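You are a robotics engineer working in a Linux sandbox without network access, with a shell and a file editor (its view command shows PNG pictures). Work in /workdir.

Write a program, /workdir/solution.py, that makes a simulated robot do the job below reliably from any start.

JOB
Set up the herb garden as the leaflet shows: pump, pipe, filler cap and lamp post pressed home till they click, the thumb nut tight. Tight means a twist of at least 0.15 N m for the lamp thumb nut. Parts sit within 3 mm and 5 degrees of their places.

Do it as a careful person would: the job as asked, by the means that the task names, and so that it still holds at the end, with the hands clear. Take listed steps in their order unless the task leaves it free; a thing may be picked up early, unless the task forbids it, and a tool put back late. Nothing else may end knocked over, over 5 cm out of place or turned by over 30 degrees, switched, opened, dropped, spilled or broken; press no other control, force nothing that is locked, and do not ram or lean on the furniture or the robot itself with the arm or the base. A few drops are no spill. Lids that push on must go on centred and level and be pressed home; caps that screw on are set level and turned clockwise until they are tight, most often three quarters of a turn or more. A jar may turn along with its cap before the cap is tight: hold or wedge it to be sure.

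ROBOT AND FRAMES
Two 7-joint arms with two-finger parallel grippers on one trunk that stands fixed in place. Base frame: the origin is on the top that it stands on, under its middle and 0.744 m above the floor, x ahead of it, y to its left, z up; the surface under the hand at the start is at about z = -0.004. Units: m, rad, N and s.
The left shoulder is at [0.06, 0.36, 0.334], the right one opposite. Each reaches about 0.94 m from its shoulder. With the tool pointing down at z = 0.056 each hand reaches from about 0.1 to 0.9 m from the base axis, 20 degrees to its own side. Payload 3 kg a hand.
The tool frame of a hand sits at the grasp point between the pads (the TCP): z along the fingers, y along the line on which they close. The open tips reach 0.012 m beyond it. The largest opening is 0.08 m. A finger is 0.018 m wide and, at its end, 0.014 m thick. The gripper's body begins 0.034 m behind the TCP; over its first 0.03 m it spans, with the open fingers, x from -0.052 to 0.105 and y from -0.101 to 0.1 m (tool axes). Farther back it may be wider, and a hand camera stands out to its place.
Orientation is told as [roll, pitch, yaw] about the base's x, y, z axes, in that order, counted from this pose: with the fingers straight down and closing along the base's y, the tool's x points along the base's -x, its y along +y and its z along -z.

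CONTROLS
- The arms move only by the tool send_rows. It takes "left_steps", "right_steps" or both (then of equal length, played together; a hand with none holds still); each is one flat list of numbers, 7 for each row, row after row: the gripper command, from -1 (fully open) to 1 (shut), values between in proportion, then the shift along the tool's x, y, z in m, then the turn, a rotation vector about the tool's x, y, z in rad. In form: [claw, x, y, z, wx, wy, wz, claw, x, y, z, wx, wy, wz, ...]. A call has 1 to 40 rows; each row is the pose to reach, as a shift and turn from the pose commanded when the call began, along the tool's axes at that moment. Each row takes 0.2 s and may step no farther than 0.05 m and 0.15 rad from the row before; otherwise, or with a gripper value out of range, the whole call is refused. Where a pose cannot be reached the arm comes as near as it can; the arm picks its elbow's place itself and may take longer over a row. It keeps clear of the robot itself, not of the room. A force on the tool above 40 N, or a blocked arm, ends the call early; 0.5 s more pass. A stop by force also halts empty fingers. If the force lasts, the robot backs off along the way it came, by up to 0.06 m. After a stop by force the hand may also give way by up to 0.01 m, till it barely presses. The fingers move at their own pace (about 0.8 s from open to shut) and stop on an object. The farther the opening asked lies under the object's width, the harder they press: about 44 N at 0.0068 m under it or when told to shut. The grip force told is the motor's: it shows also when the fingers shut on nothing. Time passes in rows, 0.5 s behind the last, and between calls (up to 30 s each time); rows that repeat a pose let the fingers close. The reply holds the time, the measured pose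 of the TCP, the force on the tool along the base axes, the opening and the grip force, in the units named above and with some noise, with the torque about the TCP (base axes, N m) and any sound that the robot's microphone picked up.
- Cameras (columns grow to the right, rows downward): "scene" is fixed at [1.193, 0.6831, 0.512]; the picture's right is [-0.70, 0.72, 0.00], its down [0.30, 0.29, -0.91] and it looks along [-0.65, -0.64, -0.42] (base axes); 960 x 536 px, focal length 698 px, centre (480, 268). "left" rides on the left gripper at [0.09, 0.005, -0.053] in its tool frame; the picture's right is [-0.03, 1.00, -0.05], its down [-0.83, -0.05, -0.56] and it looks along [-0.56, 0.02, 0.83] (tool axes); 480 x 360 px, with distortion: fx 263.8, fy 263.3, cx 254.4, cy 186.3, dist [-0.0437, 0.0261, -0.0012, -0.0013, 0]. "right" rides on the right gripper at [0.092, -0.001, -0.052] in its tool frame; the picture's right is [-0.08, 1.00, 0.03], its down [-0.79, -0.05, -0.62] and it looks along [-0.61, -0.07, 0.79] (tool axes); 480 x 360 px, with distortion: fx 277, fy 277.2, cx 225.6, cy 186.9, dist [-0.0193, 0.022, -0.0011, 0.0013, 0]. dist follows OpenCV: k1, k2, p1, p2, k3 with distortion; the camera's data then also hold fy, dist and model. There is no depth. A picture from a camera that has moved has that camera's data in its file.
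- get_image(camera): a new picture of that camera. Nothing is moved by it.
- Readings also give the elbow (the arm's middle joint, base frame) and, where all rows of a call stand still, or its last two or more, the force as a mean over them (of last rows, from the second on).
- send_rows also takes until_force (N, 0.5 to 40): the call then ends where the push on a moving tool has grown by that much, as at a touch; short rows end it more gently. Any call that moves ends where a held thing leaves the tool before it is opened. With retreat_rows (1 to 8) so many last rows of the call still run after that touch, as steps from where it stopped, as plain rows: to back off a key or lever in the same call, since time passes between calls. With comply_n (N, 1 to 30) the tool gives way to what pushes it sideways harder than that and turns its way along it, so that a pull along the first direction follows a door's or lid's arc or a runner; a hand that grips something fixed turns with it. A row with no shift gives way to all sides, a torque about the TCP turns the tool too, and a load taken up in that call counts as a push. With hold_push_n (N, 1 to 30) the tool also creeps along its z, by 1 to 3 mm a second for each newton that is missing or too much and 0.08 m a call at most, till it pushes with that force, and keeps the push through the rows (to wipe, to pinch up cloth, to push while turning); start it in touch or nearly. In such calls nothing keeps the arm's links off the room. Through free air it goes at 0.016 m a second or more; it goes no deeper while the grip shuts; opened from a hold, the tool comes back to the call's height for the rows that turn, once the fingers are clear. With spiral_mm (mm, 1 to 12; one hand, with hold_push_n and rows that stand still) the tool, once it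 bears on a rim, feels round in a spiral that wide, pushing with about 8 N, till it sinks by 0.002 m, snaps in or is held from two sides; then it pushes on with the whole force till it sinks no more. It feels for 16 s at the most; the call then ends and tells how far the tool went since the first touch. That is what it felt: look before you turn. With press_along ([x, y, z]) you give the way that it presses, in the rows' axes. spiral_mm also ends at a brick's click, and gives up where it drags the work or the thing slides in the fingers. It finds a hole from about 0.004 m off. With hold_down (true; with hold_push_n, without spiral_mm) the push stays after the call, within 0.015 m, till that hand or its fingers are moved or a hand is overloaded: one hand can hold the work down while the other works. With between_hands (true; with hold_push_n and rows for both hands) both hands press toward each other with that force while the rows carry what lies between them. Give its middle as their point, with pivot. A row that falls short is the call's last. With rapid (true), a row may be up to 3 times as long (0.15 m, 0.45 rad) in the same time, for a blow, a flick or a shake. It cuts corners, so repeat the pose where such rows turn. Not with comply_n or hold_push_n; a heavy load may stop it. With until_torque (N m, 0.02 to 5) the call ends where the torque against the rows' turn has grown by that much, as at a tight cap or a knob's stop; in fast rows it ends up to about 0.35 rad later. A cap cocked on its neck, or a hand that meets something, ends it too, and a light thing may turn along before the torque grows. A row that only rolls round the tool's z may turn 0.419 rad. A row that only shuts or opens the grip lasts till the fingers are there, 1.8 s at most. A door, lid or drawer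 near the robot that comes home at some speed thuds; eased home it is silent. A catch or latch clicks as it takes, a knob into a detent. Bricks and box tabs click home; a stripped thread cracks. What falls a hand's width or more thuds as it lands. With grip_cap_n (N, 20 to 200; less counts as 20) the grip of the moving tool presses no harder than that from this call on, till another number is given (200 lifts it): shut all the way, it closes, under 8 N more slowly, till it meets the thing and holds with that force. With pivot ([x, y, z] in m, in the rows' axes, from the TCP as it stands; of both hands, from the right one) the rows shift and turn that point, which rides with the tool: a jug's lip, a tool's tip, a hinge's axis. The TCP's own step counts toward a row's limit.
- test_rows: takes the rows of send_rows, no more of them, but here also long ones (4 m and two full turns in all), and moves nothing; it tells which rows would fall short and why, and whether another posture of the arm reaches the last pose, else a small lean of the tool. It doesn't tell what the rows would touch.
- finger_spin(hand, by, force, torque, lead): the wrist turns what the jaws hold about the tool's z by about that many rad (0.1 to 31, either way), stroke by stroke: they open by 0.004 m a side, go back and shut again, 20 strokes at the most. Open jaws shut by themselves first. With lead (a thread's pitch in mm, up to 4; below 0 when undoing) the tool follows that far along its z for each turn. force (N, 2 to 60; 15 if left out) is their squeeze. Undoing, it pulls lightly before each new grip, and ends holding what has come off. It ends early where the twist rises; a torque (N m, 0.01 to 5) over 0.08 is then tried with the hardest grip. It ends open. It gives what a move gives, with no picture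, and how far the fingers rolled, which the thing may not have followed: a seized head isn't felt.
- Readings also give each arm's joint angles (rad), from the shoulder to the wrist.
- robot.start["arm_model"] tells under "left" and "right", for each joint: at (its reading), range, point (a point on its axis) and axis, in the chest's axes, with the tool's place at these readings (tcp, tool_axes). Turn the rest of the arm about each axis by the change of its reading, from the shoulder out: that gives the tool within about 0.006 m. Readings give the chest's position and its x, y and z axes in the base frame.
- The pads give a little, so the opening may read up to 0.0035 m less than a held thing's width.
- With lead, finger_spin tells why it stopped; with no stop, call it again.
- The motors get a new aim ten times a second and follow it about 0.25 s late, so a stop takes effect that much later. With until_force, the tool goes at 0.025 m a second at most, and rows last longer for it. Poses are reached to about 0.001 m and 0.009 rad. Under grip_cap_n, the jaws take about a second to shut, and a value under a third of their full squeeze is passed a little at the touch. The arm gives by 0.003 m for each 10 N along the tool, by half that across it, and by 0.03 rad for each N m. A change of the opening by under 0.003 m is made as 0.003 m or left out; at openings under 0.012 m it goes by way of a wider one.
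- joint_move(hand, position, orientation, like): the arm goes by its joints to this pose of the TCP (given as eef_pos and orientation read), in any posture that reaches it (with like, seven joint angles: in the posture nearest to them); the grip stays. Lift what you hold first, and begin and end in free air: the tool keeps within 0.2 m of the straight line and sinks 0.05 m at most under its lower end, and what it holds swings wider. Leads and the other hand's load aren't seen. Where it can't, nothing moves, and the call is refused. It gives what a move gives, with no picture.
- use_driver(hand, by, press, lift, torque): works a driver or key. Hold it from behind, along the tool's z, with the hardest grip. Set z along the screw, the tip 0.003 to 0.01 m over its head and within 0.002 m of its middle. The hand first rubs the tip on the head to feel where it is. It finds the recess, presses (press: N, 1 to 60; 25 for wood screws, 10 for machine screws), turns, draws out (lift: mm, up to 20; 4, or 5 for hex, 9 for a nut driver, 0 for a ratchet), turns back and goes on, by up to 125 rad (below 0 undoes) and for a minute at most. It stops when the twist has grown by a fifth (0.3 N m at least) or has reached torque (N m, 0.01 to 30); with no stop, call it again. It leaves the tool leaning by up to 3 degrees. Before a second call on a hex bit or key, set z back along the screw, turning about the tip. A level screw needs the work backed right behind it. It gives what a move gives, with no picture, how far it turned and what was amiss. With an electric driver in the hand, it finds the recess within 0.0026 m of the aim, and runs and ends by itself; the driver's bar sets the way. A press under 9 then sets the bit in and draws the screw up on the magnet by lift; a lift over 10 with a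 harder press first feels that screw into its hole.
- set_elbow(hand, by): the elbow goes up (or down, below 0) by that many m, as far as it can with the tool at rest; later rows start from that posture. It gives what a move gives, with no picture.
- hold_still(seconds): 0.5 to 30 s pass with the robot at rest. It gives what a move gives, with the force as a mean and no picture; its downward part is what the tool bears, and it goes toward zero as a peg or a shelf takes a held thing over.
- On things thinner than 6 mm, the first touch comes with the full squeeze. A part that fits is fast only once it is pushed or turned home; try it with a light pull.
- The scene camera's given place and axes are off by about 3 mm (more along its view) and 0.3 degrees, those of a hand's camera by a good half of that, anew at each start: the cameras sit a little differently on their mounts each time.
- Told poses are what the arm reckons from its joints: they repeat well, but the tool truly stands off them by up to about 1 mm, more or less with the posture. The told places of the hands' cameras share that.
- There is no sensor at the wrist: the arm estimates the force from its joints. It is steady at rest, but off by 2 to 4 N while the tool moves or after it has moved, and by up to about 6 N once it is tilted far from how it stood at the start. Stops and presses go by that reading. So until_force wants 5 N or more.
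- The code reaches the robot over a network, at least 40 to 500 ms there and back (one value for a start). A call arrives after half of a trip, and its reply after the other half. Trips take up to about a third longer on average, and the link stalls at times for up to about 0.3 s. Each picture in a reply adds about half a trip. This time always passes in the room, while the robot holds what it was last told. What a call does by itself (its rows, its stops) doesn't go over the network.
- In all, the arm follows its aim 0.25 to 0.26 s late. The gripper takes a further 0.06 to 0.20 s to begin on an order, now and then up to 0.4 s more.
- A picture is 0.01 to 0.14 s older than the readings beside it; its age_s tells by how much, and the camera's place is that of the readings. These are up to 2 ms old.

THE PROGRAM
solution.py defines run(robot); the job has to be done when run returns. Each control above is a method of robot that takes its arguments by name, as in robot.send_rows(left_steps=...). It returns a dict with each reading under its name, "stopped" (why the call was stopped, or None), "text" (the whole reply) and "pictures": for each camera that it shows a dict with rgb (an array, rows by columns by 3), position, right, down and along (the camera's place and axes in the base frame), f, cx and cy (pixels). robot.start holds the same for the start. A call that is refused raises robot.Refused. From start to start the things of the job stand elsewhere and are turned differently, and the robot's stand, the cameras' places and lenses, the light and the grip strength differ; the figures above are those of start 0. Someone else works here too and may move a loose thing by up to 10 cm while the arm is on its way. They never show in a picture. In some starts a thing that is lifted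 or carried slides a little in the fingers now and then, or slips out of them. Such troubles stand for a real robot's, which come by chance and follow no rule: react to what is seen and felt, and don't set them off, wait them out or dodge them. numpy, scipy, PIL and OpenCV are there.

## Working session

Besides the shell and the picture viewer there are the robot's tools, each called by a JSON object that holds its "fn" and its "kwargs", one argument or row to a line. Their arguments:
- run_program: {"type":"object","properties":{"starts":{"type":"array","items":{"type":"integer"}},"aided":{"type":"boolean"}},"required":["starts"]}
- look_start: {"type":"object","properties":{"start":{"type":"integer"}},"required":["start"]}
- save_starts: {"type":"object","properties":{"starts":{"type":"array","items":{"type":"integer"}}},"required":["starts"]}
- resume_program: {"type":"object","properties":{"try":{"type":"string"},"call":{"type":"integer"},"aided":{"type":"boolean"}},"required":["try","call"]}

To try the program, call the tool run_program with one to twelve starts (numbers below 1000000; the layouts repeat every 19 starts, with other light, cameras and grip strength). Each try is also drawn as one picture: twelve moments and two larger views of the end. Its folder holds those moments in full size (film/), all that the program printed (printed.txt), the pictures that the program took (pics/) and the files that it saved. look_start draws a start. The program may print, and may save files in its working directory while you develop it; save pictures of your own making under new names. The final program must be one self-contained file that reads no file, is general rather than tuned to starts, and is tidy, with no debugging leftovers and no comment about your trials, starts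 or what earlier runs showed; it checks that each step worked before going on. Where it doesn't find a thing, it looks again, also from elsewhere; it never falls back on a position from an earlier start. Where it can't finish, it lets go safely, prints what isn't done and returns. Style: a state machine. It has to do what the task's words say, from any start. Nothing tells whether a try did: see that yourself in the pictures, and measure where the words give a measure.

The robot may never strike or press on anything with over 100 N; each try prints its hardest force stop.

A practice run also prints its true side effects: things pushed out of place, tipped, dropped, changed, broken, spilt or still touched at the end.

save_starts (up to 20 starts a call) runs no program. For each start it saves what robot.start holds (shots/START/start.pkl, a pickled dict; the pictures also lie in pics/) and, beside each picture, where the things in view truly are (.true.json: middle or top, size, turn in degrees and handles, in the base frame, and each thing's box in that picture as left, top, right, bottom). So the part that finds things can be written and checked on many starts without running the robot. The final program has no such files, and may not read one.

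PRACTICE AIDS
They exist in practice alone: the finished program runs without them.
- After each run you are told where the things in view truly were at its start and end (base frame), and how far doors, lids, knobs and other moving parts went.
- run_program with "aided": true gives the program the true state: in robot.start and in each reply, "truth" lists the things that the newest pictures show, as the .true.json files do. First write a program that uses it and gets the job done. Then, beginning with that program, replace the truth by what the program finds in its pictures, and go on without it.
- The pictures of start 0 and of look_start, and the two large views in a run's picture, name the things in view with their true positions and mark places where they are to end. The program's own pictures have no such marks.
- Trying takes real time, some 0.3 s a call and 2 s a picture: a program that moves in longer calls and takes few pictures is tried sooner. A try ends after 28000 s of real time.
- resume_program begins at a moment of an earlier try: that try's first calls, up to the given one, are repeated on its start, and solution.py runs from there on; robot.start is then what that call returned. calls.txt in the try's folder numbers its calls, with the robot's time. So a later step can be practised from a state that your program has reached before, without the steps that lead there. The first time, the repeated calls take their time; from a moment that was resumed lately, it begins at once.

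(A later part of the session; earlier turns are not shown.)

```bash
cd /workdir && cat src/g_job.py
```

```text
# --------------------------------------------------------------------------
# The job
# --------------------------------------------------------------------------

# The leaflet's steps: the part, what takes it, its places there, how deep it goes in,
# and how far short of that its catch or thread stops it (mm).
Step = collections.namedtuple("Step", "kind host places depth catch")
POT_FOOT = DECK_THICK - 38.9
STEPS = [
    Step("pump", "tank", [(*PIPE_HOLE, FLOOR)], 11, 2.2),
    Step("pipe", "pump", [(0, 0, PUMP_TOP)], 9.4, 3),
    Step("deck", "tank", [(0, 0, LEDGE)], 20, 0),
    Step("pot", "deck", [(*hole, POT_FOOT) for hole in POT_HOLES], 39.4, 0),
    Step("plug", "deck", [(*hole, POT_FOOT + 4.5) for hole in POT_HOLES], 45.5, 0),
    Step("dome", "deck", [(*hole, POT_FOOT + 41.2) for hole in POT_HOLES], 23, 0),
    Step("cap", "deck", [(*CAP_HOLE, DECK_THICK - 9)], 9, 2.5),
    Step("gauge", "deck", [(*GAUGE_HOLE, DECK_THICK - 56)], 56, 0),
    Step("post", "tank", [(*SOCKET, SOCKET_FLOOR)], RIM - SOCKET_FLOOR, 2.5),
    Step("lamp", "post", [(0, 0, SHOULDER)], STUD_TOP - SHOULDER, 0),
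    Step("nut", "lamp", [(0, 0, COLLAR - 1.2)], STUD_TOP - SHOULDER - COLLAR + 1.2, 7),
]
CLICKING = ("pump", "pipe", "cap", "post")

# Where each hand looks from to cover its half of the bench: x, y to its own side, pitch.
SURVEY_STOPS = [(0.45, 0.42, 0.45), (0.68, 0.42, 0.35), (0.68, 0.14, 0.35), (0.48, 0.12, 0.45),
                (0.42, 0.25, 0.75)]

PATIENCE = 10  # how often a state may come up for one part
HOPELESS = 200  # the cost of a part that cannot be taken
NUT_TORQUES = (0.25, 0.19)  # the second is for fingers that slip before the first


class State(enum.Enum):
    SURVEY = "survey"
    CHOOSE = "choose"
    APPROACH = "approach"
    GRASP = "grasp"
    HAND_OVER = "hand_over"
    SET_ASIDE = "set_aside"
    CARRY = "carry"
    INSERT = "insert"
    PRESS = "press"
    TIGHTEN = "tighten"
    CHECK = "check"
    RECOVER = "recover"
    FINISH = "finish"
    END = "end"


class Job:
    """The state machine. Each state is a method that returns the next state."""

    def __init__(self, robot):
        self.robot = robot
        self.arms = [Arm(robot, side) for side in SIDES]
        self.bench = Bench()
        self.todo = [(step, place) for step in STEPS for place in step.places]
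        self.state = State.SURVEY
        self.arm, self.part, self.place, self.choice = self.arms[0], None, None, None
        self.seated, self.purpose, self.surveys = None, None, 0
        self.visits, self.failures, self.cleared = collections.Counter(), [], []

    def run(self):
        while self.state is not State.END:
            self.visits[self.state] += 1
            if self.visits[self.state] > PATIENCE:
                self.state = State.FINISH
            try:
                self.state = getattr(self, self.state.value)()
            except (Trouble, self.robot.Refused) as trouble:
                print(f"{self.state.value}: {trouble}")
                if self.choice:
                    self.failures.append(self.choice.tool)
                self.state = State.END if self.state is State.FINISH else State.RECOVER

    @property
    def step(self):
        return self.todo[0][0]

    @property
    def other(self):
        return self.arms[self.arm is self.arms[0]]

    def seat(self, place):
        host, tank = self.bench.all(self.step.host)[0], self.bench.all("tank")[0]
        return Pose(host.out(place), tank.pose.R)

    def park(self, arm):
        if norm(arm.pose.p - arm.home.p) > 0.02:
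            arm.travel(arm.home, self.bench.obstacles())

    def use(self, arm):
        self.arm = arm
        self.park(self.other)

    def resume(self):
        """The state in which to go on after a trouble."""
        holders = [arm for arm in self.arms if arm.load]
        if not holders:
            return State.CHOOSE
        self.use(holders[0])
        return self.purpose if self.visits[self.purpose] % 3 != 2 else State.SET_ASIDE

    def shortfall(self):
        """How far the part in the fingers stands above its seat."""
        return self.arm.pose.p[2] - self.seated.p[2]

    def leave(self, pose):
        self.part.pose = pose
        self.bench.things.append(self.part)
        self.arm.rise(0.05)

    # States

    def survey(self):
        """Looks over the whole bench with both hands."""
        bench, views = self.bench, []
        for arm in self.arms:
            self.use(arm)
            if not arm.load:
                arm.set_opening(WIDE_OPEN)
            pictures = []
            for x, y, pitch in SURVEY_STOPS:
                yaw = arm.sign * (0, -0.7, 0.5, -1.3)[self.surveys % 4]
                arm.travel(Pose((x, y * arm.sign, 0.31), downward(yaw, pitch)), bench.obstacles())
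                pictures.append(arm.picture())
            if not self.surveys:
                arm.calibrate(pictures)
            views += [arm.view(picture) for picture in pictures]
        self.surveys += 1
        plan = Plan(views, *WORK_AREA)
        if not bench.size:
            bench.measure(plan)
        if not bench.size:
            raise Trouble("the tank and the deck are not to be seen")
        bench.doubt(views)
        bench.search(plan, [arm.load.kind for arm in self.arms if arm.load])
        if not len(bench.rims):
            bench.trace_trays(views)
        return self.resume()

    def choose(self):
        """Takes the easiest part of the step next; parts and places are paired from right to left."""
        if not self.todo:
            return State.FINISH
        parts = sorted(self.bench.all(self.step.kind, False), key=lambda part: part.middle[1])
        parts = [part for part in parts if not part.doubted] or parts
        places = sorted((place for step, place in self.todo if step is self.step),
                        key=lambda place: self.seat(place).p[1])
        if not parts:
            raise Trouble(f"no {self.step.kind} is to be seen")
        costs = {pair: self.difficulty(*pair) for pair in zip(parts, places)}
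        self.part, self.place = min(costs, key=costs.get)
        if min(costs.values()) == HOPELESS:
            self.part, self.place = self.blocker(self.part, self.place), None
        return State.APPROACH

    def approach(self):
        """Looks at the part from afar and from near, as it may have been moved."""
        part, views = self.part, []
        for distance in (0.15, 0.05):
            choices = self.choices(part, self.place, self.choice if views else None)
            if not choices or views and choices[0].cost > self.choice.cost + 12:
                return State.CHOOSE
            self.choice = self.reachable(choices)
            self.use(self.choice.arm)
            self.arm.set_opening(max(self.choice.opening, 0 if views else 0.06))
            self.arm.travel(self.choice.tool.back(distance), self.bench.obstacles())
            views.append(self.arm.look())
            if not self.review(views[-1], part):
                return State.CHOOSE
            others = self.bench.besides(part)
            seen = self.bench.settle(part, views, others, 0.3 * MM if len(views) == 1 else 1 * MM)
            seen = self.bench.likeliest_rest(seen, views, others) if part.kind in RESTS else seen
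            turned = part.pose.R[:, 2] @ seen.pose.R[:, 2] < 0.9
            part.pose = min(seated_poses(part.kind, seen.pose), key=part.pose.angle_to)
            if turned:
                return State.CHOOSE
        return State.GRASP

    def grasp(self):
        arm, part, grip = self.arm, self.part, self.choice.grip
        tool = part.pose @ grip.pose
        arm.move(tool.back(0.035))
        if arm.feel(tool):
            short = norm(arm.pose.p - tool.p)
            if short > 5 * MM:
                raise Trouble(f"the fingers met something above the {part.kind}")
            arm.move(arm.pose.back(1 * MM))
        self.take(arm, part, grip)
        self.bench.things.remove(part)
        self.purpose = self.choice.use
        arm.rise(0.05)
        return self.purpose

    def hand_over(self):
        """One hand holds a part out by its side, and the other takes it by its top."""
        giver, taker = self.arm, self.other
        obstacles = self.bench.obstacles()
        grips = list(top_grips(giver.load, [0]))
        pitch = -math.acos((giver.load.pose @ grips[0].pose).R[2, 2].clip(-1, 1)) / 2
        meeting = Pose((0.52, 0.02 * taker.sign, 0.36), downward(-taker.sign * math.pi / 2, pitch))
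        facing = Pose(R=downward(-giver.sign * math.pi / 2, pitch))
        offers = {grip: meeting @ (giver.load.pose @ grip.pose).inv() for grip in grips}
        grip = min(offers, key=lambda grip: facing.angle_to(offers[grip]))
        giver.travel(offers[grip], obstacles)
        part = giver.load.at(giver.pose @ giver.load.pose)
        taker.set_opening(0.06)
        taker.travel((part.pose @ grip.pose).back(0.13), obstacles)
        views = []
        for distance, aside in ((0.09, 0.0), (0.04, 0.03)):
            taker.move(part.pose @ grip.pose @ Pose((aside, 0, -distance)))
            views.append(self.watch(taker, giver))
            part = fit(part, views, [.002, .002, .002, .01, .05, .01, 0], holder=giver.pose)
        if not believed(part.kind, part.score):
            raise Trouble(f"the {part.kind} is not where the fingers took it")
        taker.set_opening(grip.width + 0.016)
        taker.move((part.pose @ grip.pose).back(0.03))
        taker.feel(part.pose @ grip.pose)
        self.take(taker, part, grip)
        self.part.pose, self.purpose = Pose((*self.part.middle[:2], self.part.foot)), State.CARRY
        giver.let_go(0.02)
        giver.move(giver.pose.back(0.1))
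        self.use(taker)
        return State.CARRY

    def set_aside(self):
        """Puts the part down where it can be taken better, or is out of the way."""
        arm, tool = self.arm, self.aside_tool()
        arm.travel(tool.shifted(EZ * 0.02), self.bench.obstacles())
        arm.feel(tool.shifted(-EZ * (0.5 if self.part.kind == "plug" else 5) * MM), 1.5 * MM)
        pose = arm.pose @ arm.load.pose
        arm.let_go(RELEASE[self.part.kind])
        self.leave(pose)
        self.cleared.append(self.part)
        return State.CHOOSE

    def carry(self):
        """Brings the part over its seat, and measures both from two heights."""
        arm, step, bench = self.arm, self.step, self.bench
        obstacles = bench.obstacles()
        _, turn = self.best_seating(arm, arm.load, arm.width, self.place, obstacles)
        views = []
        for lift in (0.10, 0.015):
            tool = self.seating_tool(turn).shifted(EZ * (step.depth * bench.size * MM + lift))
            if step.kind == "deck" and not views:
                tool = tool.shifted(self.seat(self.place).R @ (0, -0.15, 0.08))  # to see past the deck
            if views and step.kind != "deck":
                arm.move(tool)
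            else:
                arm.travel(tool, obstacles)
            views.append(arm.look())
            self.measure_load(views[-1])
            self.measure_host(views)
        self.seated = self.seating_tool(turn)
        return State.INSERT

    def insert(self):
        """Lowers the part into its seat. If it bears too early, tries again and then feels round."""
        arm, step = self.arm, self.step
        depth, caught = step.depth * self.bench.size * MM, (step.catch + 2.5) * MM
        arm.move(self.seated.shifted(EZ * (depth + 5 * MM)))
        arm.clicks = -(step.kind in CLICKING)
        for force in (6, 8, 11):
            if self.shortfall() > caught:
                self.lower(depth, force)
        if self.shortfall() > caught:
            arm.spiral(8)
            self.seated = self.seated.shifted((arm.pose.p - self.seated.p) * (0.4, 0.4, 0))
            arm.move(self.seated.shifted(EZ * self.shortfall()))
            self.lower(depth, 8)
        if self.shortfall() > caught:
            raise Trouble(f"the {step.kind} did not go into its seat")
        if step.kind == "nut":
            return State.TIGHTEN
        return State.PRESS if arm.clicks < 0 else State.CHECK

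    def press(self):
        """Presses the part home till it clicks."""
        arm, before = self.arm, self.arm.snaps
        for push, force in ((arm.press, 22), (arm.press, 30), (arm.spiral, 30)):
            if arm.snaps == before:
                push(force)
        if arm.snaps == before and self.shortfall() > 1 * MM:
            raise Trouble(f"the {self.step.kind} did not click")
        return State.CHECK

    def tighten(self):
        """Runs the nut down till it is tight on the lamp."""
        arm, slips, tight = self.arm, 0, False
        for _ in range(9):
            turns = max(self.shortfall() / MM / THREAD_PITCH, 0)
            if arm.screw(min(2 * math.pi * turns + 4, 25), NUT_TORQUES[int(slips > 2)]):
                tight = True
                break
            slips += self.shortfall() < -1 * MM
        if tight and self.shortfall() < 3 * MM:
            return State.CHECK
        raise Trouble("the nut did not come tight on the lamp")

    def check(self):
        """Lets go and sees that the part sits in its place, if need be from another side."""
        arm, part, bench, seat = self.arm, self.part, self.bench, self.seat(self.place)
        load = arm.load
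        arm.let_go(RELEASE[part.kind])
        if arm.clicks < 0 and load and self.visits[State.PRESS] < 3:
            arm.shut(FIRM)
            arm.load = load
            return State.PRESS
        self.leave(seat)
        lean = 0.02 * (part.kind in ("post", "lamp"))
        part.fitted = True
        for turn in (0, -math.copysign(0.9, arm.polar(arm.aim)[5])):
            if turn:
                arm.let_go(WIDE_OPEN)
                arm.travel(arm.aim.turned(rot(EZ * turn), seat.p).shifted(EZ * 0.05), bench.obstacles())
            seen = fit(part, [arm.look()], [.001, .001, .0003, lean, lean, .02, 0], 3 * MM,
                       bench.besides(part), coloured=not lean)
            if believed(part.kind, seen.score) and norm((seen.pose.p - seat.p)[:2]) < 3 * MM:
                part.pose = seen.pose if lean else seat
                self.todo.remove((self.step, self.place))
                self.visits, self.failures, self.cleared = collections.Counter(), [], []
                return State.CHOOSE
        part.fitted, part.doubted = False, True
        raise Trouble(f"the {part.kind} does not sit in its place")

    def recover(self):
        """Draws the hands back, keeping what they hold, for a new look at the bench."""
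        for arm in sorted(self.arms, key=lambda arm: bool(arm.load)):
            arm.relax()
            if not arm.load:
                arm.let_go()
            if norm(arm.pose.p - arm.home.p) > 0.02:
                arm.move(arm.aim.shifted(EZ * 0.07) if arm.load else arm.aim.back(0.07))
        return State.SURVEY

    def finish(self):
        """Puts down what is still held, clears the hands and tells what is left undone."""
        if self.todo:
            print("Not done:", ", ".join(step.kind for step, _ in self.todo))
        for arm in sorted(self.arms, key=lambda arm: bool(arm.load)):
            if arm.load:
                self.arm = arm
                self.set_aside()
            self.park(arm)
        return State.END

    def lower(self, depth, force):
        """Goes down gently past the mouth of the seat and onto its bottom, or to a touch before that."""
        beyond = 1 * MM if self.step.kind == "plug" else 5 * MM
        for height, pace in ((depth - 6 * MM, 1.5 * MM), (7 * MM, 3 * MM), (-beyond, 1.5 * MM)):
            if self.shortfall() > height + 1 * MM and self.arm.feel(self.seated.shifted(EZ * height), pace, force):
                return

    # Planning

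    def choices(self, part, place, former=None, pitches=PITCHES, without=None):
        """The ways to pick a part up, the best first. With no place, it is only to be set aside."""
        obstacles = self.bench.obstacles(part, without)
        nearby = obstacles[np.abs(obstacles - part.middle)[:, :2].max(1) < 0.28]
        onward, found = {}, []
        for grip in (top_grips if part.pose.tilt < 0.6 else side_grips)(part, pitches):
            tool = part.pose @ grip.pose
            if lowest_of_hand(tool) < self.bench.table + TRAY_RIM or former and tool.angle_to(former.tool) > 0.6:
                continue
            crowd, opening = min((crowding(tool, grip.width + extra, nearby, True) + cost, grip.width + extra)
                                 for extra, cost in ((14 * MM, 0), (7 * MM, 1.5)))
            if crowd == math.inf:
                continue
            crowd += sum(12 * ramp(norm(tool.p - failed.p) / 0.03 + tool.angle_to(failed), 1, 0)
                         for failed in self.failures)
            for arm in [former.arm] if former else self.arms:
                cost, use = 15, State.SET_ASIDE
                if place and grip.style == "side":
                    cost, use = 0, State.HAND_OVER
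                elif place and grip.style == "top" and not (part.kind == "nut" and grip.cost):
                    key = arm.side, round(grip.pose.R[2, 0], 2), round(grip.pose.yaw, 2) * (part.kind in SYMMETRY)
                    if key not in onward:
                        onward[key] = self.best_seating(arm, part.at(grip.pose.inv()), grip.width, place, obstacles)
                    if onward[key][0] < 35:
                        cost, use = onward[key][0], State.CARRY
                cost += grip.cost + crowd + arm.strain(tool, obstacles)
                if cost < math.inf:
                    found.append(Choice(cost, arm, grip, tool, opening, use))
        return sorted(found, key=lambda choice: choice.cost)

    def difficulty(self, part, place, **limits):
        return min((choice.cost for choice in self.choices(part, place, **limits)), default=HOPELESS)

    def blocker(self, part, place):
        """The loose neighbour that is best taken out of the way of a part."""
        kinds = [step.kind for step in STEPS]
        nearest = cKDTree(part.skin()[:, :2])
        gaps = {thing: nearest.query(thing.skin()[:, :2])[0].min()
                for thing in self.bench.besides(part)
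                if thing.kind in kinds and not thing.fitted and thing not in self.cleared}
        costs = {thing: self.difficulty(thing, None) for thing in sorted(gaps, key=gaps.get)[:4] if gaps[thing] < 0.11}
        costs = {thing: cost + self.difficulty(part, place, without=thing) + 100 * gaps[thing]
                 for thing, cost in costs.items() if cost < HOPELESS}
        if not costs:
            raise Trouble(f"there is no way to take the {part.kind}")
        return min(costs, key=costs.get)

    def reachable(self, choices):
        for choice in choices[:25]:
            self.use(choice.arm)
            if choice.arm.reaches(choice.tool.back(0.15), choice.tool, choice.tool.shifted(EZ * 0.12)):
                return choice
        raise Trouble(f"the {self.part.kind} is out of reach")

    def aside_tool(self):
        """Where to put the load down: on a tray, with room to take it again, else where it was."""
        arm, part, bench = self.arm, self.part, self.bench
        obstacles, options = bench.obstacles(), []
        nearest = cKDTree(obstacles[:, :2])
        for (x, y), yaw in itertools.product(bench.free_spots(nearest), np.arange(24) * math.pi / 12):
            there = resting(part.kind, part.pose.R, part.size, x, y, bench.table + TRAY_FLOOR, yaw)
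            if nearest.query(there.skin()[:, :2])[0].min() > 4 * MM:
                tool, way = there.pose @ arm.load.pose.inv(), norm(there.middle - part.middle)
                cost = arm.strain(tool, obstacles) + 3 * way + 30 * ramp(way, 0.16, 0.08) * (not self.place)
                if cost < math.inf:
                    cost += 6 * ramp(nearest.query((x, y))[0], 0.07, 0.02)
                    options.append((cost + crowding(tool, arm.width + RELEASE[part.kind] + 4 * MM, obstacles), tool, there))
        best, best_tool = math.inf, part.pose @ arm.load.pose.inv()
        for cost, tool, there in sorted(options, key=lambda option: option[0])[:40]:
            if best <= cost + 4:
                break
            cost += self.difficulty(there, self.place, pitches=[0]) if self.place else 0
            if cost < best:
                best, best_tool = cost, tool
        return best_tool

    def best_seating(self, arm, load, width, place, obstacles):
        """The cost of seating a load, and the part's best turn against its seat."""
        seat, tank = self.seat(place), self.bench.all("tank")[0]
        options = []
        for turn in seated_poses(load.kind, Pose()):
            tool = seat @ turn @ load.pose.inv()
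            cost = arm.strain(tool, obstacles)
            if cost < math.inf:
                cost += crowding(tool, width + RELEASE[load.kind] - 1 * MM, obstacles)
            if load.kind in ("pump", "pipe"):
                cost += 1 + tool.R[:, 0] @ tank.pose.R[:, 1]  # the tank's wall hides the seat
            options.append((cost, turn))
        return min(options, key=lambda option: option[0])

    def seating_tool(self, turn):
        return self.seat(self.place) @ turn @ self.arm.load.pose.inv()

    # Measuring

    def review(self, view, wanted):
        """Brings the bench up to date with a view. Tells whether the wanted thing is where it was."""
        before = wanted.middle
        self.bench.doubt([view])
        if any(thing.doubted and norm(thing.middle - before) < 0.2 for thing in self.bench.things):
            self.bench.search(Plan([view], before[:2] - 0.24, before[:2] + 0.24))
        if wanted.doubted:
            raise Trouble(f"the {wanted.kind} is gone")
        return norm(wanted.middle - before) < 5 * MM

    def take(self, arm, part, grip):
        """Closes the fingers, which centre and square the part, and notes it as the arm's load."""
        if part.kind == "plug":
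            arm.shut(GENTLE, grip.width - SPONGE_PINCH)
        else:
            arm.shut(SQUEEZE[part.kind])
            if arm.width > grip.width:
                arm.shut(SQUEEZE[part.kind])
            if not -3.5 * MM < arm.width - grip.width < 0.8 * MM:
                raise Trouble(f"the fingers did not close on the {part.kind}")
        held = arm.pose.inv() @ part.pose
        fingers = held @ grip.pose
        arm.load = part.at(held.turned(between(fingers.R[:, 1], EY), fingers.p).shifted(-fingers.p * EY))

    def watch(self, watcher, holder):
        view = watcher.look()
        view.blockers += [Thing("hand", holder.pose, 1),
                          Thing("fingers", holder.pose, 1, fingers_shape(holder.width))]
        return view

    def measure_load(self, view):
        """Sees how the part lies in the fingers, where it may have slid."""
        arm = self.arm
        load = view.blockers.pop()
        spin = 0.05 if load.kind == "pump" else 0.001
        seen = fit(load, [view], [.0001, .0002, .0003, 0, 0, spin, 0], 1.5 * MM, holder=view.tool)
        for across, swing in ((.0001, 0), (.0001, .05), (.002, .05)):
            slid = fit(load, [view], [across, .0002, .005, 0, swing, spin, 0], 8 * MM, holder=view.tool)
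            if slid.score > seen.score + 0.12 + min(2 * slid.pose.angle_to(load.pose), 0.08):
                seen = slid
        view.blockers.append(seen)
        if seen.score < 0.2:
            raise Trouble(f"the {seen.kind} is not in the fingers as it was")
        arm.load = seen.at(view.tool.inv() @ seen.pose)

    def measure_host(self, views):
        """Finds the garden as a whole by its plainest piece, and then the thing that takes the part."""
        bench = self.bench
        tank, host = bench.all("tank")[0], bench.all(self.step.host)[0]
        plainest = (bench.all("deck", True) or [tank])[0]
        lean = 0.01 * (host.kind in ("post", "lamp"))
        if not lean:
            seen = self.locate(plainest, views, [.003, .003, .0005, 0, 0, .02, 0], (2 * MM, 5 * MM))
            bench.move(tank, seen @ plainest.pose.inv() @ tank.pose)
        if host is not plainest:
            reaches = (2 * MM, 5 * MM) if lean else (2 * MM,)
            host.pose = self.locate(host, views, [.001, .001, 0, lean, lean, .01, 0], reaches)

    def locate(self, thing, views, spread, reaches):
        seen = max((fit(thing, views, spread, reach, self.bench.besides(thing)) for reach in reaches),
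                   key=lambda seen: seen.score)
        if not believed(thing.kind, seen.score):
            raise Trouble(f"the {thing.kind} is not where it was")
        return seen.pose


def run(robot):
    Job(robot).run()
```

```bash
cd /workdir && cat src/c_vision.py src/d_bench.py
```

```text
# --------------------------------------------------------------------------
# Pictures and model fitting
# --------------------------------------------------------------------------

class View:
    """A picture with its camera, its colour gradients and the things that block it."""

    def __init__(self, picture):
        self.rgb = np.ascontiguousarray(picture["rgb"], np.uint8)
        self.pose = camera_pose(picture)
        self.focal = np.array([picture["f"], picture.get("fy", picture["f"])], float)
        self.centre = np.array([picture["cx"], picture["cy"]], float)
        self.dist = np.array(picture.get("dist", np.zeros(5)), float)
        self.tool, self.blockers = None, []
        self.white = np.ones(3, np.float32)
        self._colours = {}
        smooth = cv2.GaussianBlur(self.rgb.astype(np.float32), (0, 0), 0.7)
        self.gx = cv2.Scharr(smooth, cv2.CV_32F, 1, 0) / 32
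        self.gy = cv2.Scharr(smooth, cv2.CV_32F, 0, 1) / 32

    def project(self, points):
        local = self.pose.into(points)
        depth = np.maximum(local[..., 2], 1e-3)
        x, y = np.clip(local[..., 0] / depth, -2, 2), np.clip(local[..., 1] / depth, -2, 2)
        k1, k2, p1, p2, k3 = self.dist
        r2 = x * x + y * y
        radial = 1 + np.minimum(r2, 2) * (k1 + np.minimum(r2, 2) * (k2 + np.minimum(r2, 2) * k3))
        u = x * radial + 2 * p1 * x * y + p2 * (r2 + 2 * x * x)
        v = y * radial + p1 * (r2 + 2 * y * y) + 2 * p2 * x * y
        return np.stack([u, v], -1) * self.focal + self.centre

    def inside(self, pixels, border=3):
        rows, columns = self.rgb.shape[:2]
        return ((pixels >= border) & (pixels <= (columns - 1 - border, rows - 1 - border))).all(-1)

    def sees(self, points, owner=None, others=()):
        """Which points are in the picture and not behind something."""
        seen = self.inside(self.project(points))
        eye = self.pose.p
        for thing in ([owner] if owner else []) + self.blockers + list(others):
            if not seen.any():
                break
            seen[seen] = ~thing.hides(eye, points[seen], -0.3 if thing is owner else 0.8)
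        return seen

    def unblocked(self):
        """A mask of the pixels that the hand and its load leave free."""
        mask = np.zeros(self.rgb.shape[:2], np.float32)
        mask[4:-4, 4:-4] = 1
        for blocker in self.blockers:
            for u, v in self.project(blocker.skin()):
                cv2.circle(mask, (int(u), int(v)), 11, 0, -1)
        return mask

    def edges_of(self, thing, others=()):
        """The thing's visible edge samples: model points, pixels and unit normals."""
        local, tangents = thing.shape.outline(thing.into(self.pose.p))
        seen = self.sees(thing.out(local), thing, others)
        local, tangents = local[seen], tangents[seen]
        pixels = self.project(thing.out(local))
        along = unit(self.project(thing.out(local + 0.1 * tangents)) - pixels)
        return local, pixels, np.c_[-along[:, 1], along[:, 0]]

    def edge_profile(self, pixels, normals, offsets):
        """Strength of the edges that run square to the normals, at offsets along them."""
        where = pixels[:, None] + offsets[None, :, None] * normals[:, None]
        gx, gy = sample(self.gx, where), sample(self.gy, where)
        nx, ny = normals[:, None, :1], normals[:, None, 1:]
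        across = ((gx * nx + gy * ny) ** 2).mean(-1)
        along = ((gy * nx - gx * ny) ** 2).mean(-1)
        return np.sqrt(across), ramp(across / (across + along + 1e-6), 0.75, 0.93)

    def match_edges(self, pixels, normals, reach):
        """The offset of the best edge along each normal, and the trust in it."""
        step = 0.5
        offsets = np.arange(-reach - step, reach + 1.1 * step, step)
        strength, aligned = self.edge_profile(pixels, normals, offsets)
        before, here, after = strength[:, :-2], strength[:, 1:-1], strength[:, 2:]
        merit = ((here >= before) & (here > after)) * aligned[:, 1:-1] * here / (here + 14.0)
        best = (merit * np.exp(-0.5 * (offsets[1:-1] / reach) ** 2)).argmax(1)
        at = np.arange(len(pixels)), best
        bend = np.minimum(before[at] - 2 * here[at] + after[at], -1e-6)
        fine = np.clip(0.5 * (before[at] - after[at]) / bend, -0.5, 0.5)
        return offsets[1:-1][best] + step * fine, merit[at] * (here[at] > 1.5)

    def colour(self, name):
        """How well each pixel fits a named colour, from 0 to 1."""
        if name not in self._colours:
            raw = cv2.GaussianBlur(self.rgb, (0, 0), 1.0).astype(np.float32) / 255
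            rgb = raw / self.white
            rgb += ramp(raw, 0.95, 0.99) * (rgb.max(-1, keepdims=True) - rgb)  # burnt-out channels
            hue, saturation, value = cv2.split(cv2.cvtColor(rgb, cv2.COLOR_RGB2HSV))
            (centre, spread), (s0, s1), (v0, v1) = COLOURS[name]
            fit = ramp(np.abs(wrap(hue - centre, 360)), spread + 12, spread)
            fit *= ramp(saturation, s0 - 0.1, s0) * ramp(saturation, s1 + 0.12, s1)
            fit *= ramp(value, v0 - 0.12, v0) * ramp(value, v1 + 0.12, v1)
            self._colours[name] = fit.astype(np.float32)
        return self._colours[name]


def camera_pose(picture):
    u, _, vt = np.linalg.svd(np.array([picture["right"], picture["down"], picture["along"]]).T)
    return Pose(picture["position"], u @ vt)


def sample(image, where):
    return cv2.remap(image, where.astype(np.float32), None, cv2.INTER_LINEAR,
                     borderMode=cv2.BORDER_REPLICATE)


def fit(thing, views, spread, reach=6 * MM, others=(), holder=None, coloured=False):
    """Moves a thing till its edges lie on those in the views.

    spread: how far it may be off along and about the axes, and in size.
    holder: the tool that holds it, whose axes count then.
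    """
    frame = holder or Pose(thing.pose.p if thing.fitted else thing.middle)
    stiffness = 1 / np.maximum(np.array(spread, float), 1e-7) ** 2
    state, moved = np.zeros(7), thing
    for stage in range(7):
        rows, gaps, trusts, widths = [], [], [], []
        for view in views:
            local, pixels, normals = view.edges_of(moved, others)
            if len(local) < 4:
                continue
            points = moved.out(local)
            width = max(2.0, reach * 0.62 ** stage * view.focal[0] / norm(points.mean(0) - view.pose.p))
            gap, trust = view.match_edges(pixels, normals, width)
            slope = np.stack([((view.project(points + 1e-5 * axis) - pixels) * normals).sum(1)
                              for axis in frame.R.T], 1) * 1e5
            arm = frame.into(points) - state[:3]
            stretch = (slope * ((points - moved.pose.p) @ frame.R)).sum(1)
            rows.append(np.c_[slope, np.cross(arm, slope), stretch])
            gaps.append(gap)
            trusts.append(trust)
            widths.append(np.full(len(gap), width))
        if not rows:
            break
        rows, gaps, trusts, widths = map(np.concatenate, (rows, gaps, trusts, widths))
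        step = np.zeros(7)
        for tightness in (1.5, 3, 4):
            weight = trusts / (1 + (tightness * (gaps - rows @ step) / widths) ** 2)
            step = np.linalg.solve(rows.T @ (rows * weight[:, None]) + np.diag(stiffness),
                                   rows.T @ (weight * gaps) - stiffness * state)
        state += step
        moved = thing.at(thing.pose.turned(rot(frame.R @ state[3:6]), frame.p)
                         .shifted(frame.R @ state[:3]))
        moved.size = thing.size * (1 + state[6])
    moved.score = evidence(moved, views, others, coloured)
    return moved


def evidence(thing, views, others=(), coloured=True):
    """How well the views bear out a thing's edges and colours, from 0 to 1."""
    edges, weights, colours = [[0.0]], [[6.0]], []
    for view in views:
        local, pixels, normals = view.edges_of(thing, others)
        if len(pixels):
            gap, trust = view.match_edges(pixels, normals, 2.0)
            edges.append(ramp(trust, 0.05, 0.35) * np.exp(-0.5 * (gap / 1.1) ** 2))
            weights.append(1 + 3 * (local[:, 2] > thing.shape.tip))
        for name, local in thing.shape.spots * coloured:
            spots = thing.out(local)
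            spots = spots[view.sees(spots, thing, others)]
            if len(spots):
                colours.append(sample(view.colour(name), view.project(spots)[None])[0])
    colour = np.concatenate(colours).mean() if colours else 1 - 0.5 * coloured
    edge = np.average(np.concatenate(edges), weights=np.concatenate(weights))
    return float(edge * ramp(colour, 0.05, 0.7))


def resting(kind, rest, size, x, y, ground, yaw):
    """A thing on the ground with its middle over x, y."""
    thing = Thing(kind, Pose(R=rot(EZ * yaw) @ rest), size)
    return thing.at(thing.pose.shifted((x, y, ground) - np.r_[thing.middle[:2], thing.foot]))


class Plan:
    """The views merged into maps of level slices, in which resting parts are searched."""

    CELL = 1.5 * MM
    SLICE = 4 * MM

    def __init__(self, views, low, high):
        self.views, self.low = views, np.array(low, float)
        self.cells = tuple(8 * fft.next_fast_len(int(n / 8) + 1)
                           for n in (np.array(high) - self.low) / self.CELL)
        self._spectra = {}
        self._masks = [view.unblocked() for view in views]

    def _slice(self, feature, level):
        """The mean over the views of a colour's fit, or of the edges' doubled direction."""
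        nx, ny = self.cells
        xs, ys = (self.low[i] + (np.arange(-1, n // 8 + 1) * 8 + 3.5) * self.CELL
                  for i, n in enumerate(self.cells))
        grid = np.stack(np.meshgrid(xs, ys, [level * self.SLICE], indexing="ij"), -1)[:, :, 0]
        total, count = np.zeros((nx, ny), np.complex64), np.full((nx, ny), 0.4, np.float32)
        for view, mask in zip(self.views, self._masks):
            where = cv2.resize(view.project(grid).astype(np.float32), None, fx=8, fy=8)[8:-8, 8:-8]
            valid = sample(mask, where)
            j, i, w, h = cv2.boundingRect((valid > 0).astype(np.uint8))
            if min(w, h) < 4:
                continue
            window = np.s_[i:i + h, j:j + w]
            if feature == "edge":
                image = cv2.GaussianBlur(sample(view.rgb, where[window]).astype(np.float32), (0, 0), 1.0)
                gx, gy = cv2.Scharr(image, -1, 0, 1) / 32, cv2.Scharr(image, -1, 1, 0) / 32
                mean = np.full((1, 3), 1 / 3, np.float32)
                xx, yy, xy = (cv2.transform(a, mean) for a in (gx * gx, gy * gy, gx * gy))
                value = (xx - yy + 2j * xy) / (xx + yy + 25)
            else:
                value = sample(view.colour(feature), where[window])
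            total[window] += value * valid[window]
            count[window] += valid[window]
        return total / count

    def _spectrum(self, feature, level, stride):
        key = feature, level, stride
        if key not in self._spectra:
            nx, ny = self.cells
            field = self._slice(feature, level).reshape(nx // stride, stride, ny // stride, stride)
            self._spectra[key] = fft.fft2(field.mean((1, 3)))
        return self._spectra[key]

    def _response(self, marks, turn, stride):
        """The mean of the maps under weighted marks, for every place of the turned pattern."""
        shape = tuple(n // stride for n in self.cells)
        total, count = 0, 0
        for feature, points, weights in marks:
            cells = np.round((points @ turn.T)[:, :2] / (self.CELL * stride)).astype(int) % shape
            levels = np.round(points[:, 2] / self.SLICE).astype(int)
            for level in np.unique(levels):
                here = levels == level
                if here.mean() < 0.15:
                    continue
                pattern = np.zeros(shape, np.complex64)
                np.add.at(pattern, tuple(cells[here].T), weights[here])
                total = total + self._spectrum(feature, level, stride) * fft.fft2(pattern).conj()
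                count += here.sum()
        return np.maximum(fft.ifft2(total).real / count, 0) if count else np.ones(shape)

    def search(self, kind, rest, size, ground, wanted):
        """The likeliest places of a part that rests in the given way."""
        model = resting(kind, rest, size, 0, 0, ground, 0)
        eye = model.into([0, 0, 0.45])
        local, tangents = model.shape.outline(eye)
        tangents = tangents @ model.pose.R.T
        keep = ~model.shape.hides(eye, local, -0.1) & (np.abs(tangents[:, 2]) < 0.6)
        points, tangents = model.out(local[keep]), tangents[keep]
        normals = -np.exp(2j * np.arctan2(tangents[:, 1], tangents[:, 0]))
        spots = [(name, model.out(p[~model.shape.hides(eye, p, -0.1)])) for name, p in model.shape.spots]
        spots = [(name, p, np.ones(len(p))) for name, p in spots if len(p)]
        radius = np.hypot(points[:, 0], points[:, 1]).max()
        stride = 2 if radius > 0.06 else 1
        period = SYMMETRY.get(kind, 0) if abs(rest[2, 2]) > 0.9 else 2 * math.pi
        steps = max(1, int(period * radius / (3.5 * MM * stride)))
        best, best_yaw = 0, 0
        for yaw in np.arange(steps) * period / steps:
            turn = rot(EZ * yaw)
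            score = self._response([("edge", points, normals * np.exp(2j * yaw))], turn, stride)
            score *= self._response(spots, turn, stride) ** 2
            best_yaw = np.where(score > best, yaw, best_yaw)
            best = np.maximum(score, best)
        self._spectra = {key: value for key, value in self._spectra.items() if key[0] == "edge"}
        best = np.ascontiguousarray(best, np.float32)
        found = []
        for _ in range(wanted):
            i, j = np.unravel_index(best.argmax(), best.shape)
            x, y = self.low + (np.array([i, j]) * stride + (stride - 1) / 2) * self.CELL
            thing = model.at(Pose((x, y, 0), rot(EZ * best_yaw[i, j])) @ model.pose)
            thing.score = float(best[i, j])
            found.append(thing)
            cv2.circle(best, (int(j), int(i)), 8, 0, -1)
        return found


# --------------------------------------------------------------------------
# The bench: where everything is
# --------------------------------------------------------------------------

KIT = {"tank": 1, "leaflet": 1, "deck": 1, "lamp": 1, "post": 1, "pump": 1, "pipe": 1,
       "pot": 4, "plug": 4, "dome": 4, "cap": 1, "gauge": 1, "nut": 1, "stand": 1}
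WORK_AREA = (0.12, -0.72), (0.92, 0.70)
TRAY_FLOOR, TRAY_RIM = 4 * MM, 10 * MM


def believed(kind, score):
    """Long edges can match by chance. The glossy pipe has weak ones, but a colour of its own."""
    return score > {"tank": 0.48, "deck": 0.45, "pipe": 0.22}.get(kind, 0.36)


def overlap(a, b):
    """Whether two things claim the same room."""
    if {a.kind, b.kind} == {"gauge", "stand"}:
        return False
    for one, other in ((a, b), (b, a)):
        core = 0.7 * one.skin()[::len(one.shape.skin) // 40 + 1] + 0.3 * one.middle
        local = other.into(core)
        inside = [(local @ normals.T < offsets + 2).all(1) for normals, offsets in other.shape.solids]
        if np.any(inside, 0).mean() > 0.2:
            return True
    return False


class Bench:
    """The kit's size, the table's height, the trays and all things found so far."""

    def __init__(self):
        self.size, self.table = None, None
        self.things = []
        self.rims, self.tray_spots = np.zeros((0, 3)), np.zeros((0, 2))

    def all(self, kind, fitted=None):
        return [t for t in self.things if t.kind == kind and fitted in (None, t.fitted)]

    def missing(self, held=()):
        sure = [thing.kind for thing in self.things if not thing.doubted]
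        return collections.Counter(KIT) - collections.Counter([*sure, *held])

    def besides(self, thing):
        return [t for t in self.things if t is not thing and not t.doubted]

    def measure(self, plan):
        """Takes the kit's size from the deck and the table's height from the tank."""
        def best(kind, sizes, spread):
            guesses = [thing for size in sizes for ground in (-0.014, -0.004, 0.006)
                       for thing in plan.search(kind, UPRIGHT, size, ground, 1)]
            guesses.sort(key=lambda thing: -thing.score)
            fits = [fit(thing, plan.views, [.01, .01, .01, 0, 0, .1, spread], coloured=True)
                    for thing in guesses[:4]]
            return max(fits, key=lambda thing: thing.score)

        deck = best("deck", (0.91, 0.955, 1.0, 1.045, 1.09), 0.03)
        tank = best("tank", [deck.size], 0)
        if min(deck.score, tank.score) > 0.5:
            self.size, self.table = deck.size, tank.pose.p[2]
            self.things = [tank, deck]

    def settle(self, thing, views, others, height=2 * MM):
        """Fits a thing that rests somewhere; one that lies may also slope."""
        lean = 0.02 if thing.pose.tilt > 0.05 else 0
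        reach = 15 * MM if thing.kind == "leaflet" else 5 * MM
        return fit(thing, views, [.01, .01, height, lean, lean, .1, 0], reach, others, coloured=True)

    def likeliest_rest(self, thing, views, others):
        """Tries the other ways and heights in which a thing could rest on the same spot."""
        def best(guesses):
            return max([thing] + [self.settle(guess, views, others) for guess in guesses],
                       key=lambda guess: guess.score)

        if thing.kind in RESTS:
            x, y = thing.middle[:2]
            level = thing.pose.R[:, 0 if abs(thing.pose.R[2, 2]) > 0.7 else 2]
            yaws = math.atan2(level[1], level[0]) + np.arange(4) * math.pi / 2
            thing = best(resting(thing.kind, rest, self.size, x, y, thing.foot, yaw)
                         for rest in RESTS[thing.kind]
                         for yaw in (yaws if thing.kind == "pump" else yaws[1::2]))
        if thing.score < 0.6:
            thing = best(thing.at(thing.pose.shifted(EZ * (self.table + level - thing.foot)))
                         for level in (0, TRAY_FLOOR, TRAY_RIM))
        return thing

    def doubt(self, views):
        """Marks the loose things that these views should show but do not."""
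        for thing in self.things:
            if thing.fitted or thing.kind == "leaflet":
                continue
            others = self.besides(thing)
            probe = thing.skin()[::len(thing.shape.skin) // 30 + 1]
            showing = [view for view in views if norm(view.pose.p - thing.middle) < 0.45
                       and view.sees(probe, None, others).mean() > 0.7]
            if showing:
                thing.doubted = not (believed(thing.kind, evidence(thing, showing, others))
                                     or believed(thing.kind, self.settle(thing, showing, others).score))

    def search(self, plan, held=()):
        """Looks for what is missing; each find takes the place of a doubted thing."""
        known, finds = self.besides(None), []
        for kind, count in self.missing(held).items():
            size = 1.0 if kind == "leaflet" else self.size
            ground = self.table + (0 if kind in ("leaflet", "tank") else TRAY_FLOOR / 2)
            for rest in RESTS.get(kind, [UPRIGHT]):
                for guess in plan.search(kind, rest, size, ground, KIT[kind] + 2):
                    if guess.score > 0.05 and not any(overlap(guess, thing) for thing in known):
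                        finds.append(self.settle(guess, plan.views, known))
        for find in sorted(finds, key=lambda thing: -thing.score):
            known = self.besides(None)
            if not self.missing(held)[find.kind] or any(overlap(find, thing) for thing in known):
                continue
            find = self.likeliest_rest(find, plan.views, known)
            if believed(find.kind, find.score):
                stale = [thing for thing in self.all(find.kind) if thing.doubted]
                if stale:
                    thing = min(stale, key=lambda t: norm(t.middle - find.middle))
                    self.move(thing, find.pose)
                else:
                    self.things.append(find)

    def move(self, thing, pose):
        """Notes a thing's new pose; the tank carries the fitted parts along."""
        change = pose @ thing.pose.inv()
        for rider in self.things:
            if rider.fitted and thing.kind == "tank":
                rider.pose = change @ rider.pose
        thing.pose, thing.doubted = pose, False

    def trace_trays(self, views):
        """Finds the trays where grey meets the table's warm colour. Their rims run on behind the parts."""
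        loose = [thing for thing in self.things if thing.kind not in ("tank", "leaflet")]
        floors = self.table + TRAY_FLOOR, self.all("deck")[0].foot, np.median([thing.foot for thing in loose])
        self.table = np.median(floors) - TRAY_FLOOR
        cell = 2 * MM
        xs, ys = (np.arange(low, high, cell) for low, high in zip(*WORK_AREA))
        grid = np.stack(np.meshgrid(xs, ys, [self.table + TRAY_RIM], indexing="ij"), -1)[:, :, 0]
        votes = np.zeros(grid.shape[:2], np.float32)
        for view in views:
            red, _, blue = cv2.split(view.rgb.astype(np.float32) / view.white)
            vote = 1 - 2 * ramp((red - blue) / (red + blue + 20), 0.03, 0.13)
            for thing in self.things:
                hull = cv2.convexHull(view.project(thing.skin()).astype(np.int32))
                cv2.fillConvexPoly(vote, hull, 0)
                cv2.polylines(vote, [hull], True, 0, 7)
            votes += sample(vote * view.unblocked(), view.project(grid))
        grey, wood = (cv2.morphologyEx((sign * votes > 0.5).astype(np.uint8), cv2.MORPH_OPEN, np.ones((2, 2)))
                      for sign in (1, -1))
        to_wood, to_edge = (cell * cv2.distanceTransform(mask, cv2.DIST_L2, 3) for mask in (1 - wood, grey))
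        covered, outlines = grey.copy(), np.zeros_like(grey)
        for thing in loose:
            footprint = ((thing.skin()[:, :2] - WORK_AREA[0]) / cell)[:, ::-1].astype(np.int32)
            cv2.polylines(covered, [cv2.convexHull(footprint)], True, 1, 12)
        count, labels = cv2.connectedComponents(covered * (1 - wood), connectivity=4)
        for label in range(1, count):
            cells = np.argwhere((labels == label) & (grey > 0))[:, ::-1].astype(np.int32)
            if len(cells) * cell ** 2 > 0.002:
                centre, sides, angle = cv2.minAreaRect(cells)
                corners = cv2.boxPoints((centre, np.subtract(sides, 2).tolist(), angle))
                cv2.polylines(outlines, [corners.round().astype(np.int32)], True, 1, 2)
        self.rims = grid[np.where(np.abs(votes) > 0.5, (grey > 0) & (to_wood < 7 * MM), outlines > 0)]
        central = np.abs(grid[..., :2] - (0.53, 0)) < (0.2, 0.5)
        inner = ((to_wood > 35 * MM) & (to_edge > 4 * MM) & central.all(-1))[::6, ::6]
        self.tray_spots = grid[::6, ::6][inner][:, :2]

    def free_spots(self, nearest):
        """The roomiest spots on the trays, given a search tree of the obstacles."""
        chosen = []
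        for spot in self.tray_spots[np.argsort(-nearest.query(self.tray_spots)[0])]:
            if len(chosen) < 16 and all(norm(spot - other) > 0.04 for other in chosen):
                chosen.append(spot)
        return chosen

    def obstacles(self, *without):
        """The highest points of everything on the bench, a few mm apart."""
        points = np.vstack([t.skin() for t in self.things if t not in without] + [self.rims])
        points = points[np.argsort(-points[:, 2])]
        _, highest = np.unique(np.round(points[:, :2] / (3 * MM)) @ (1, 1e4), return_index=True)
        return points[highest]
```

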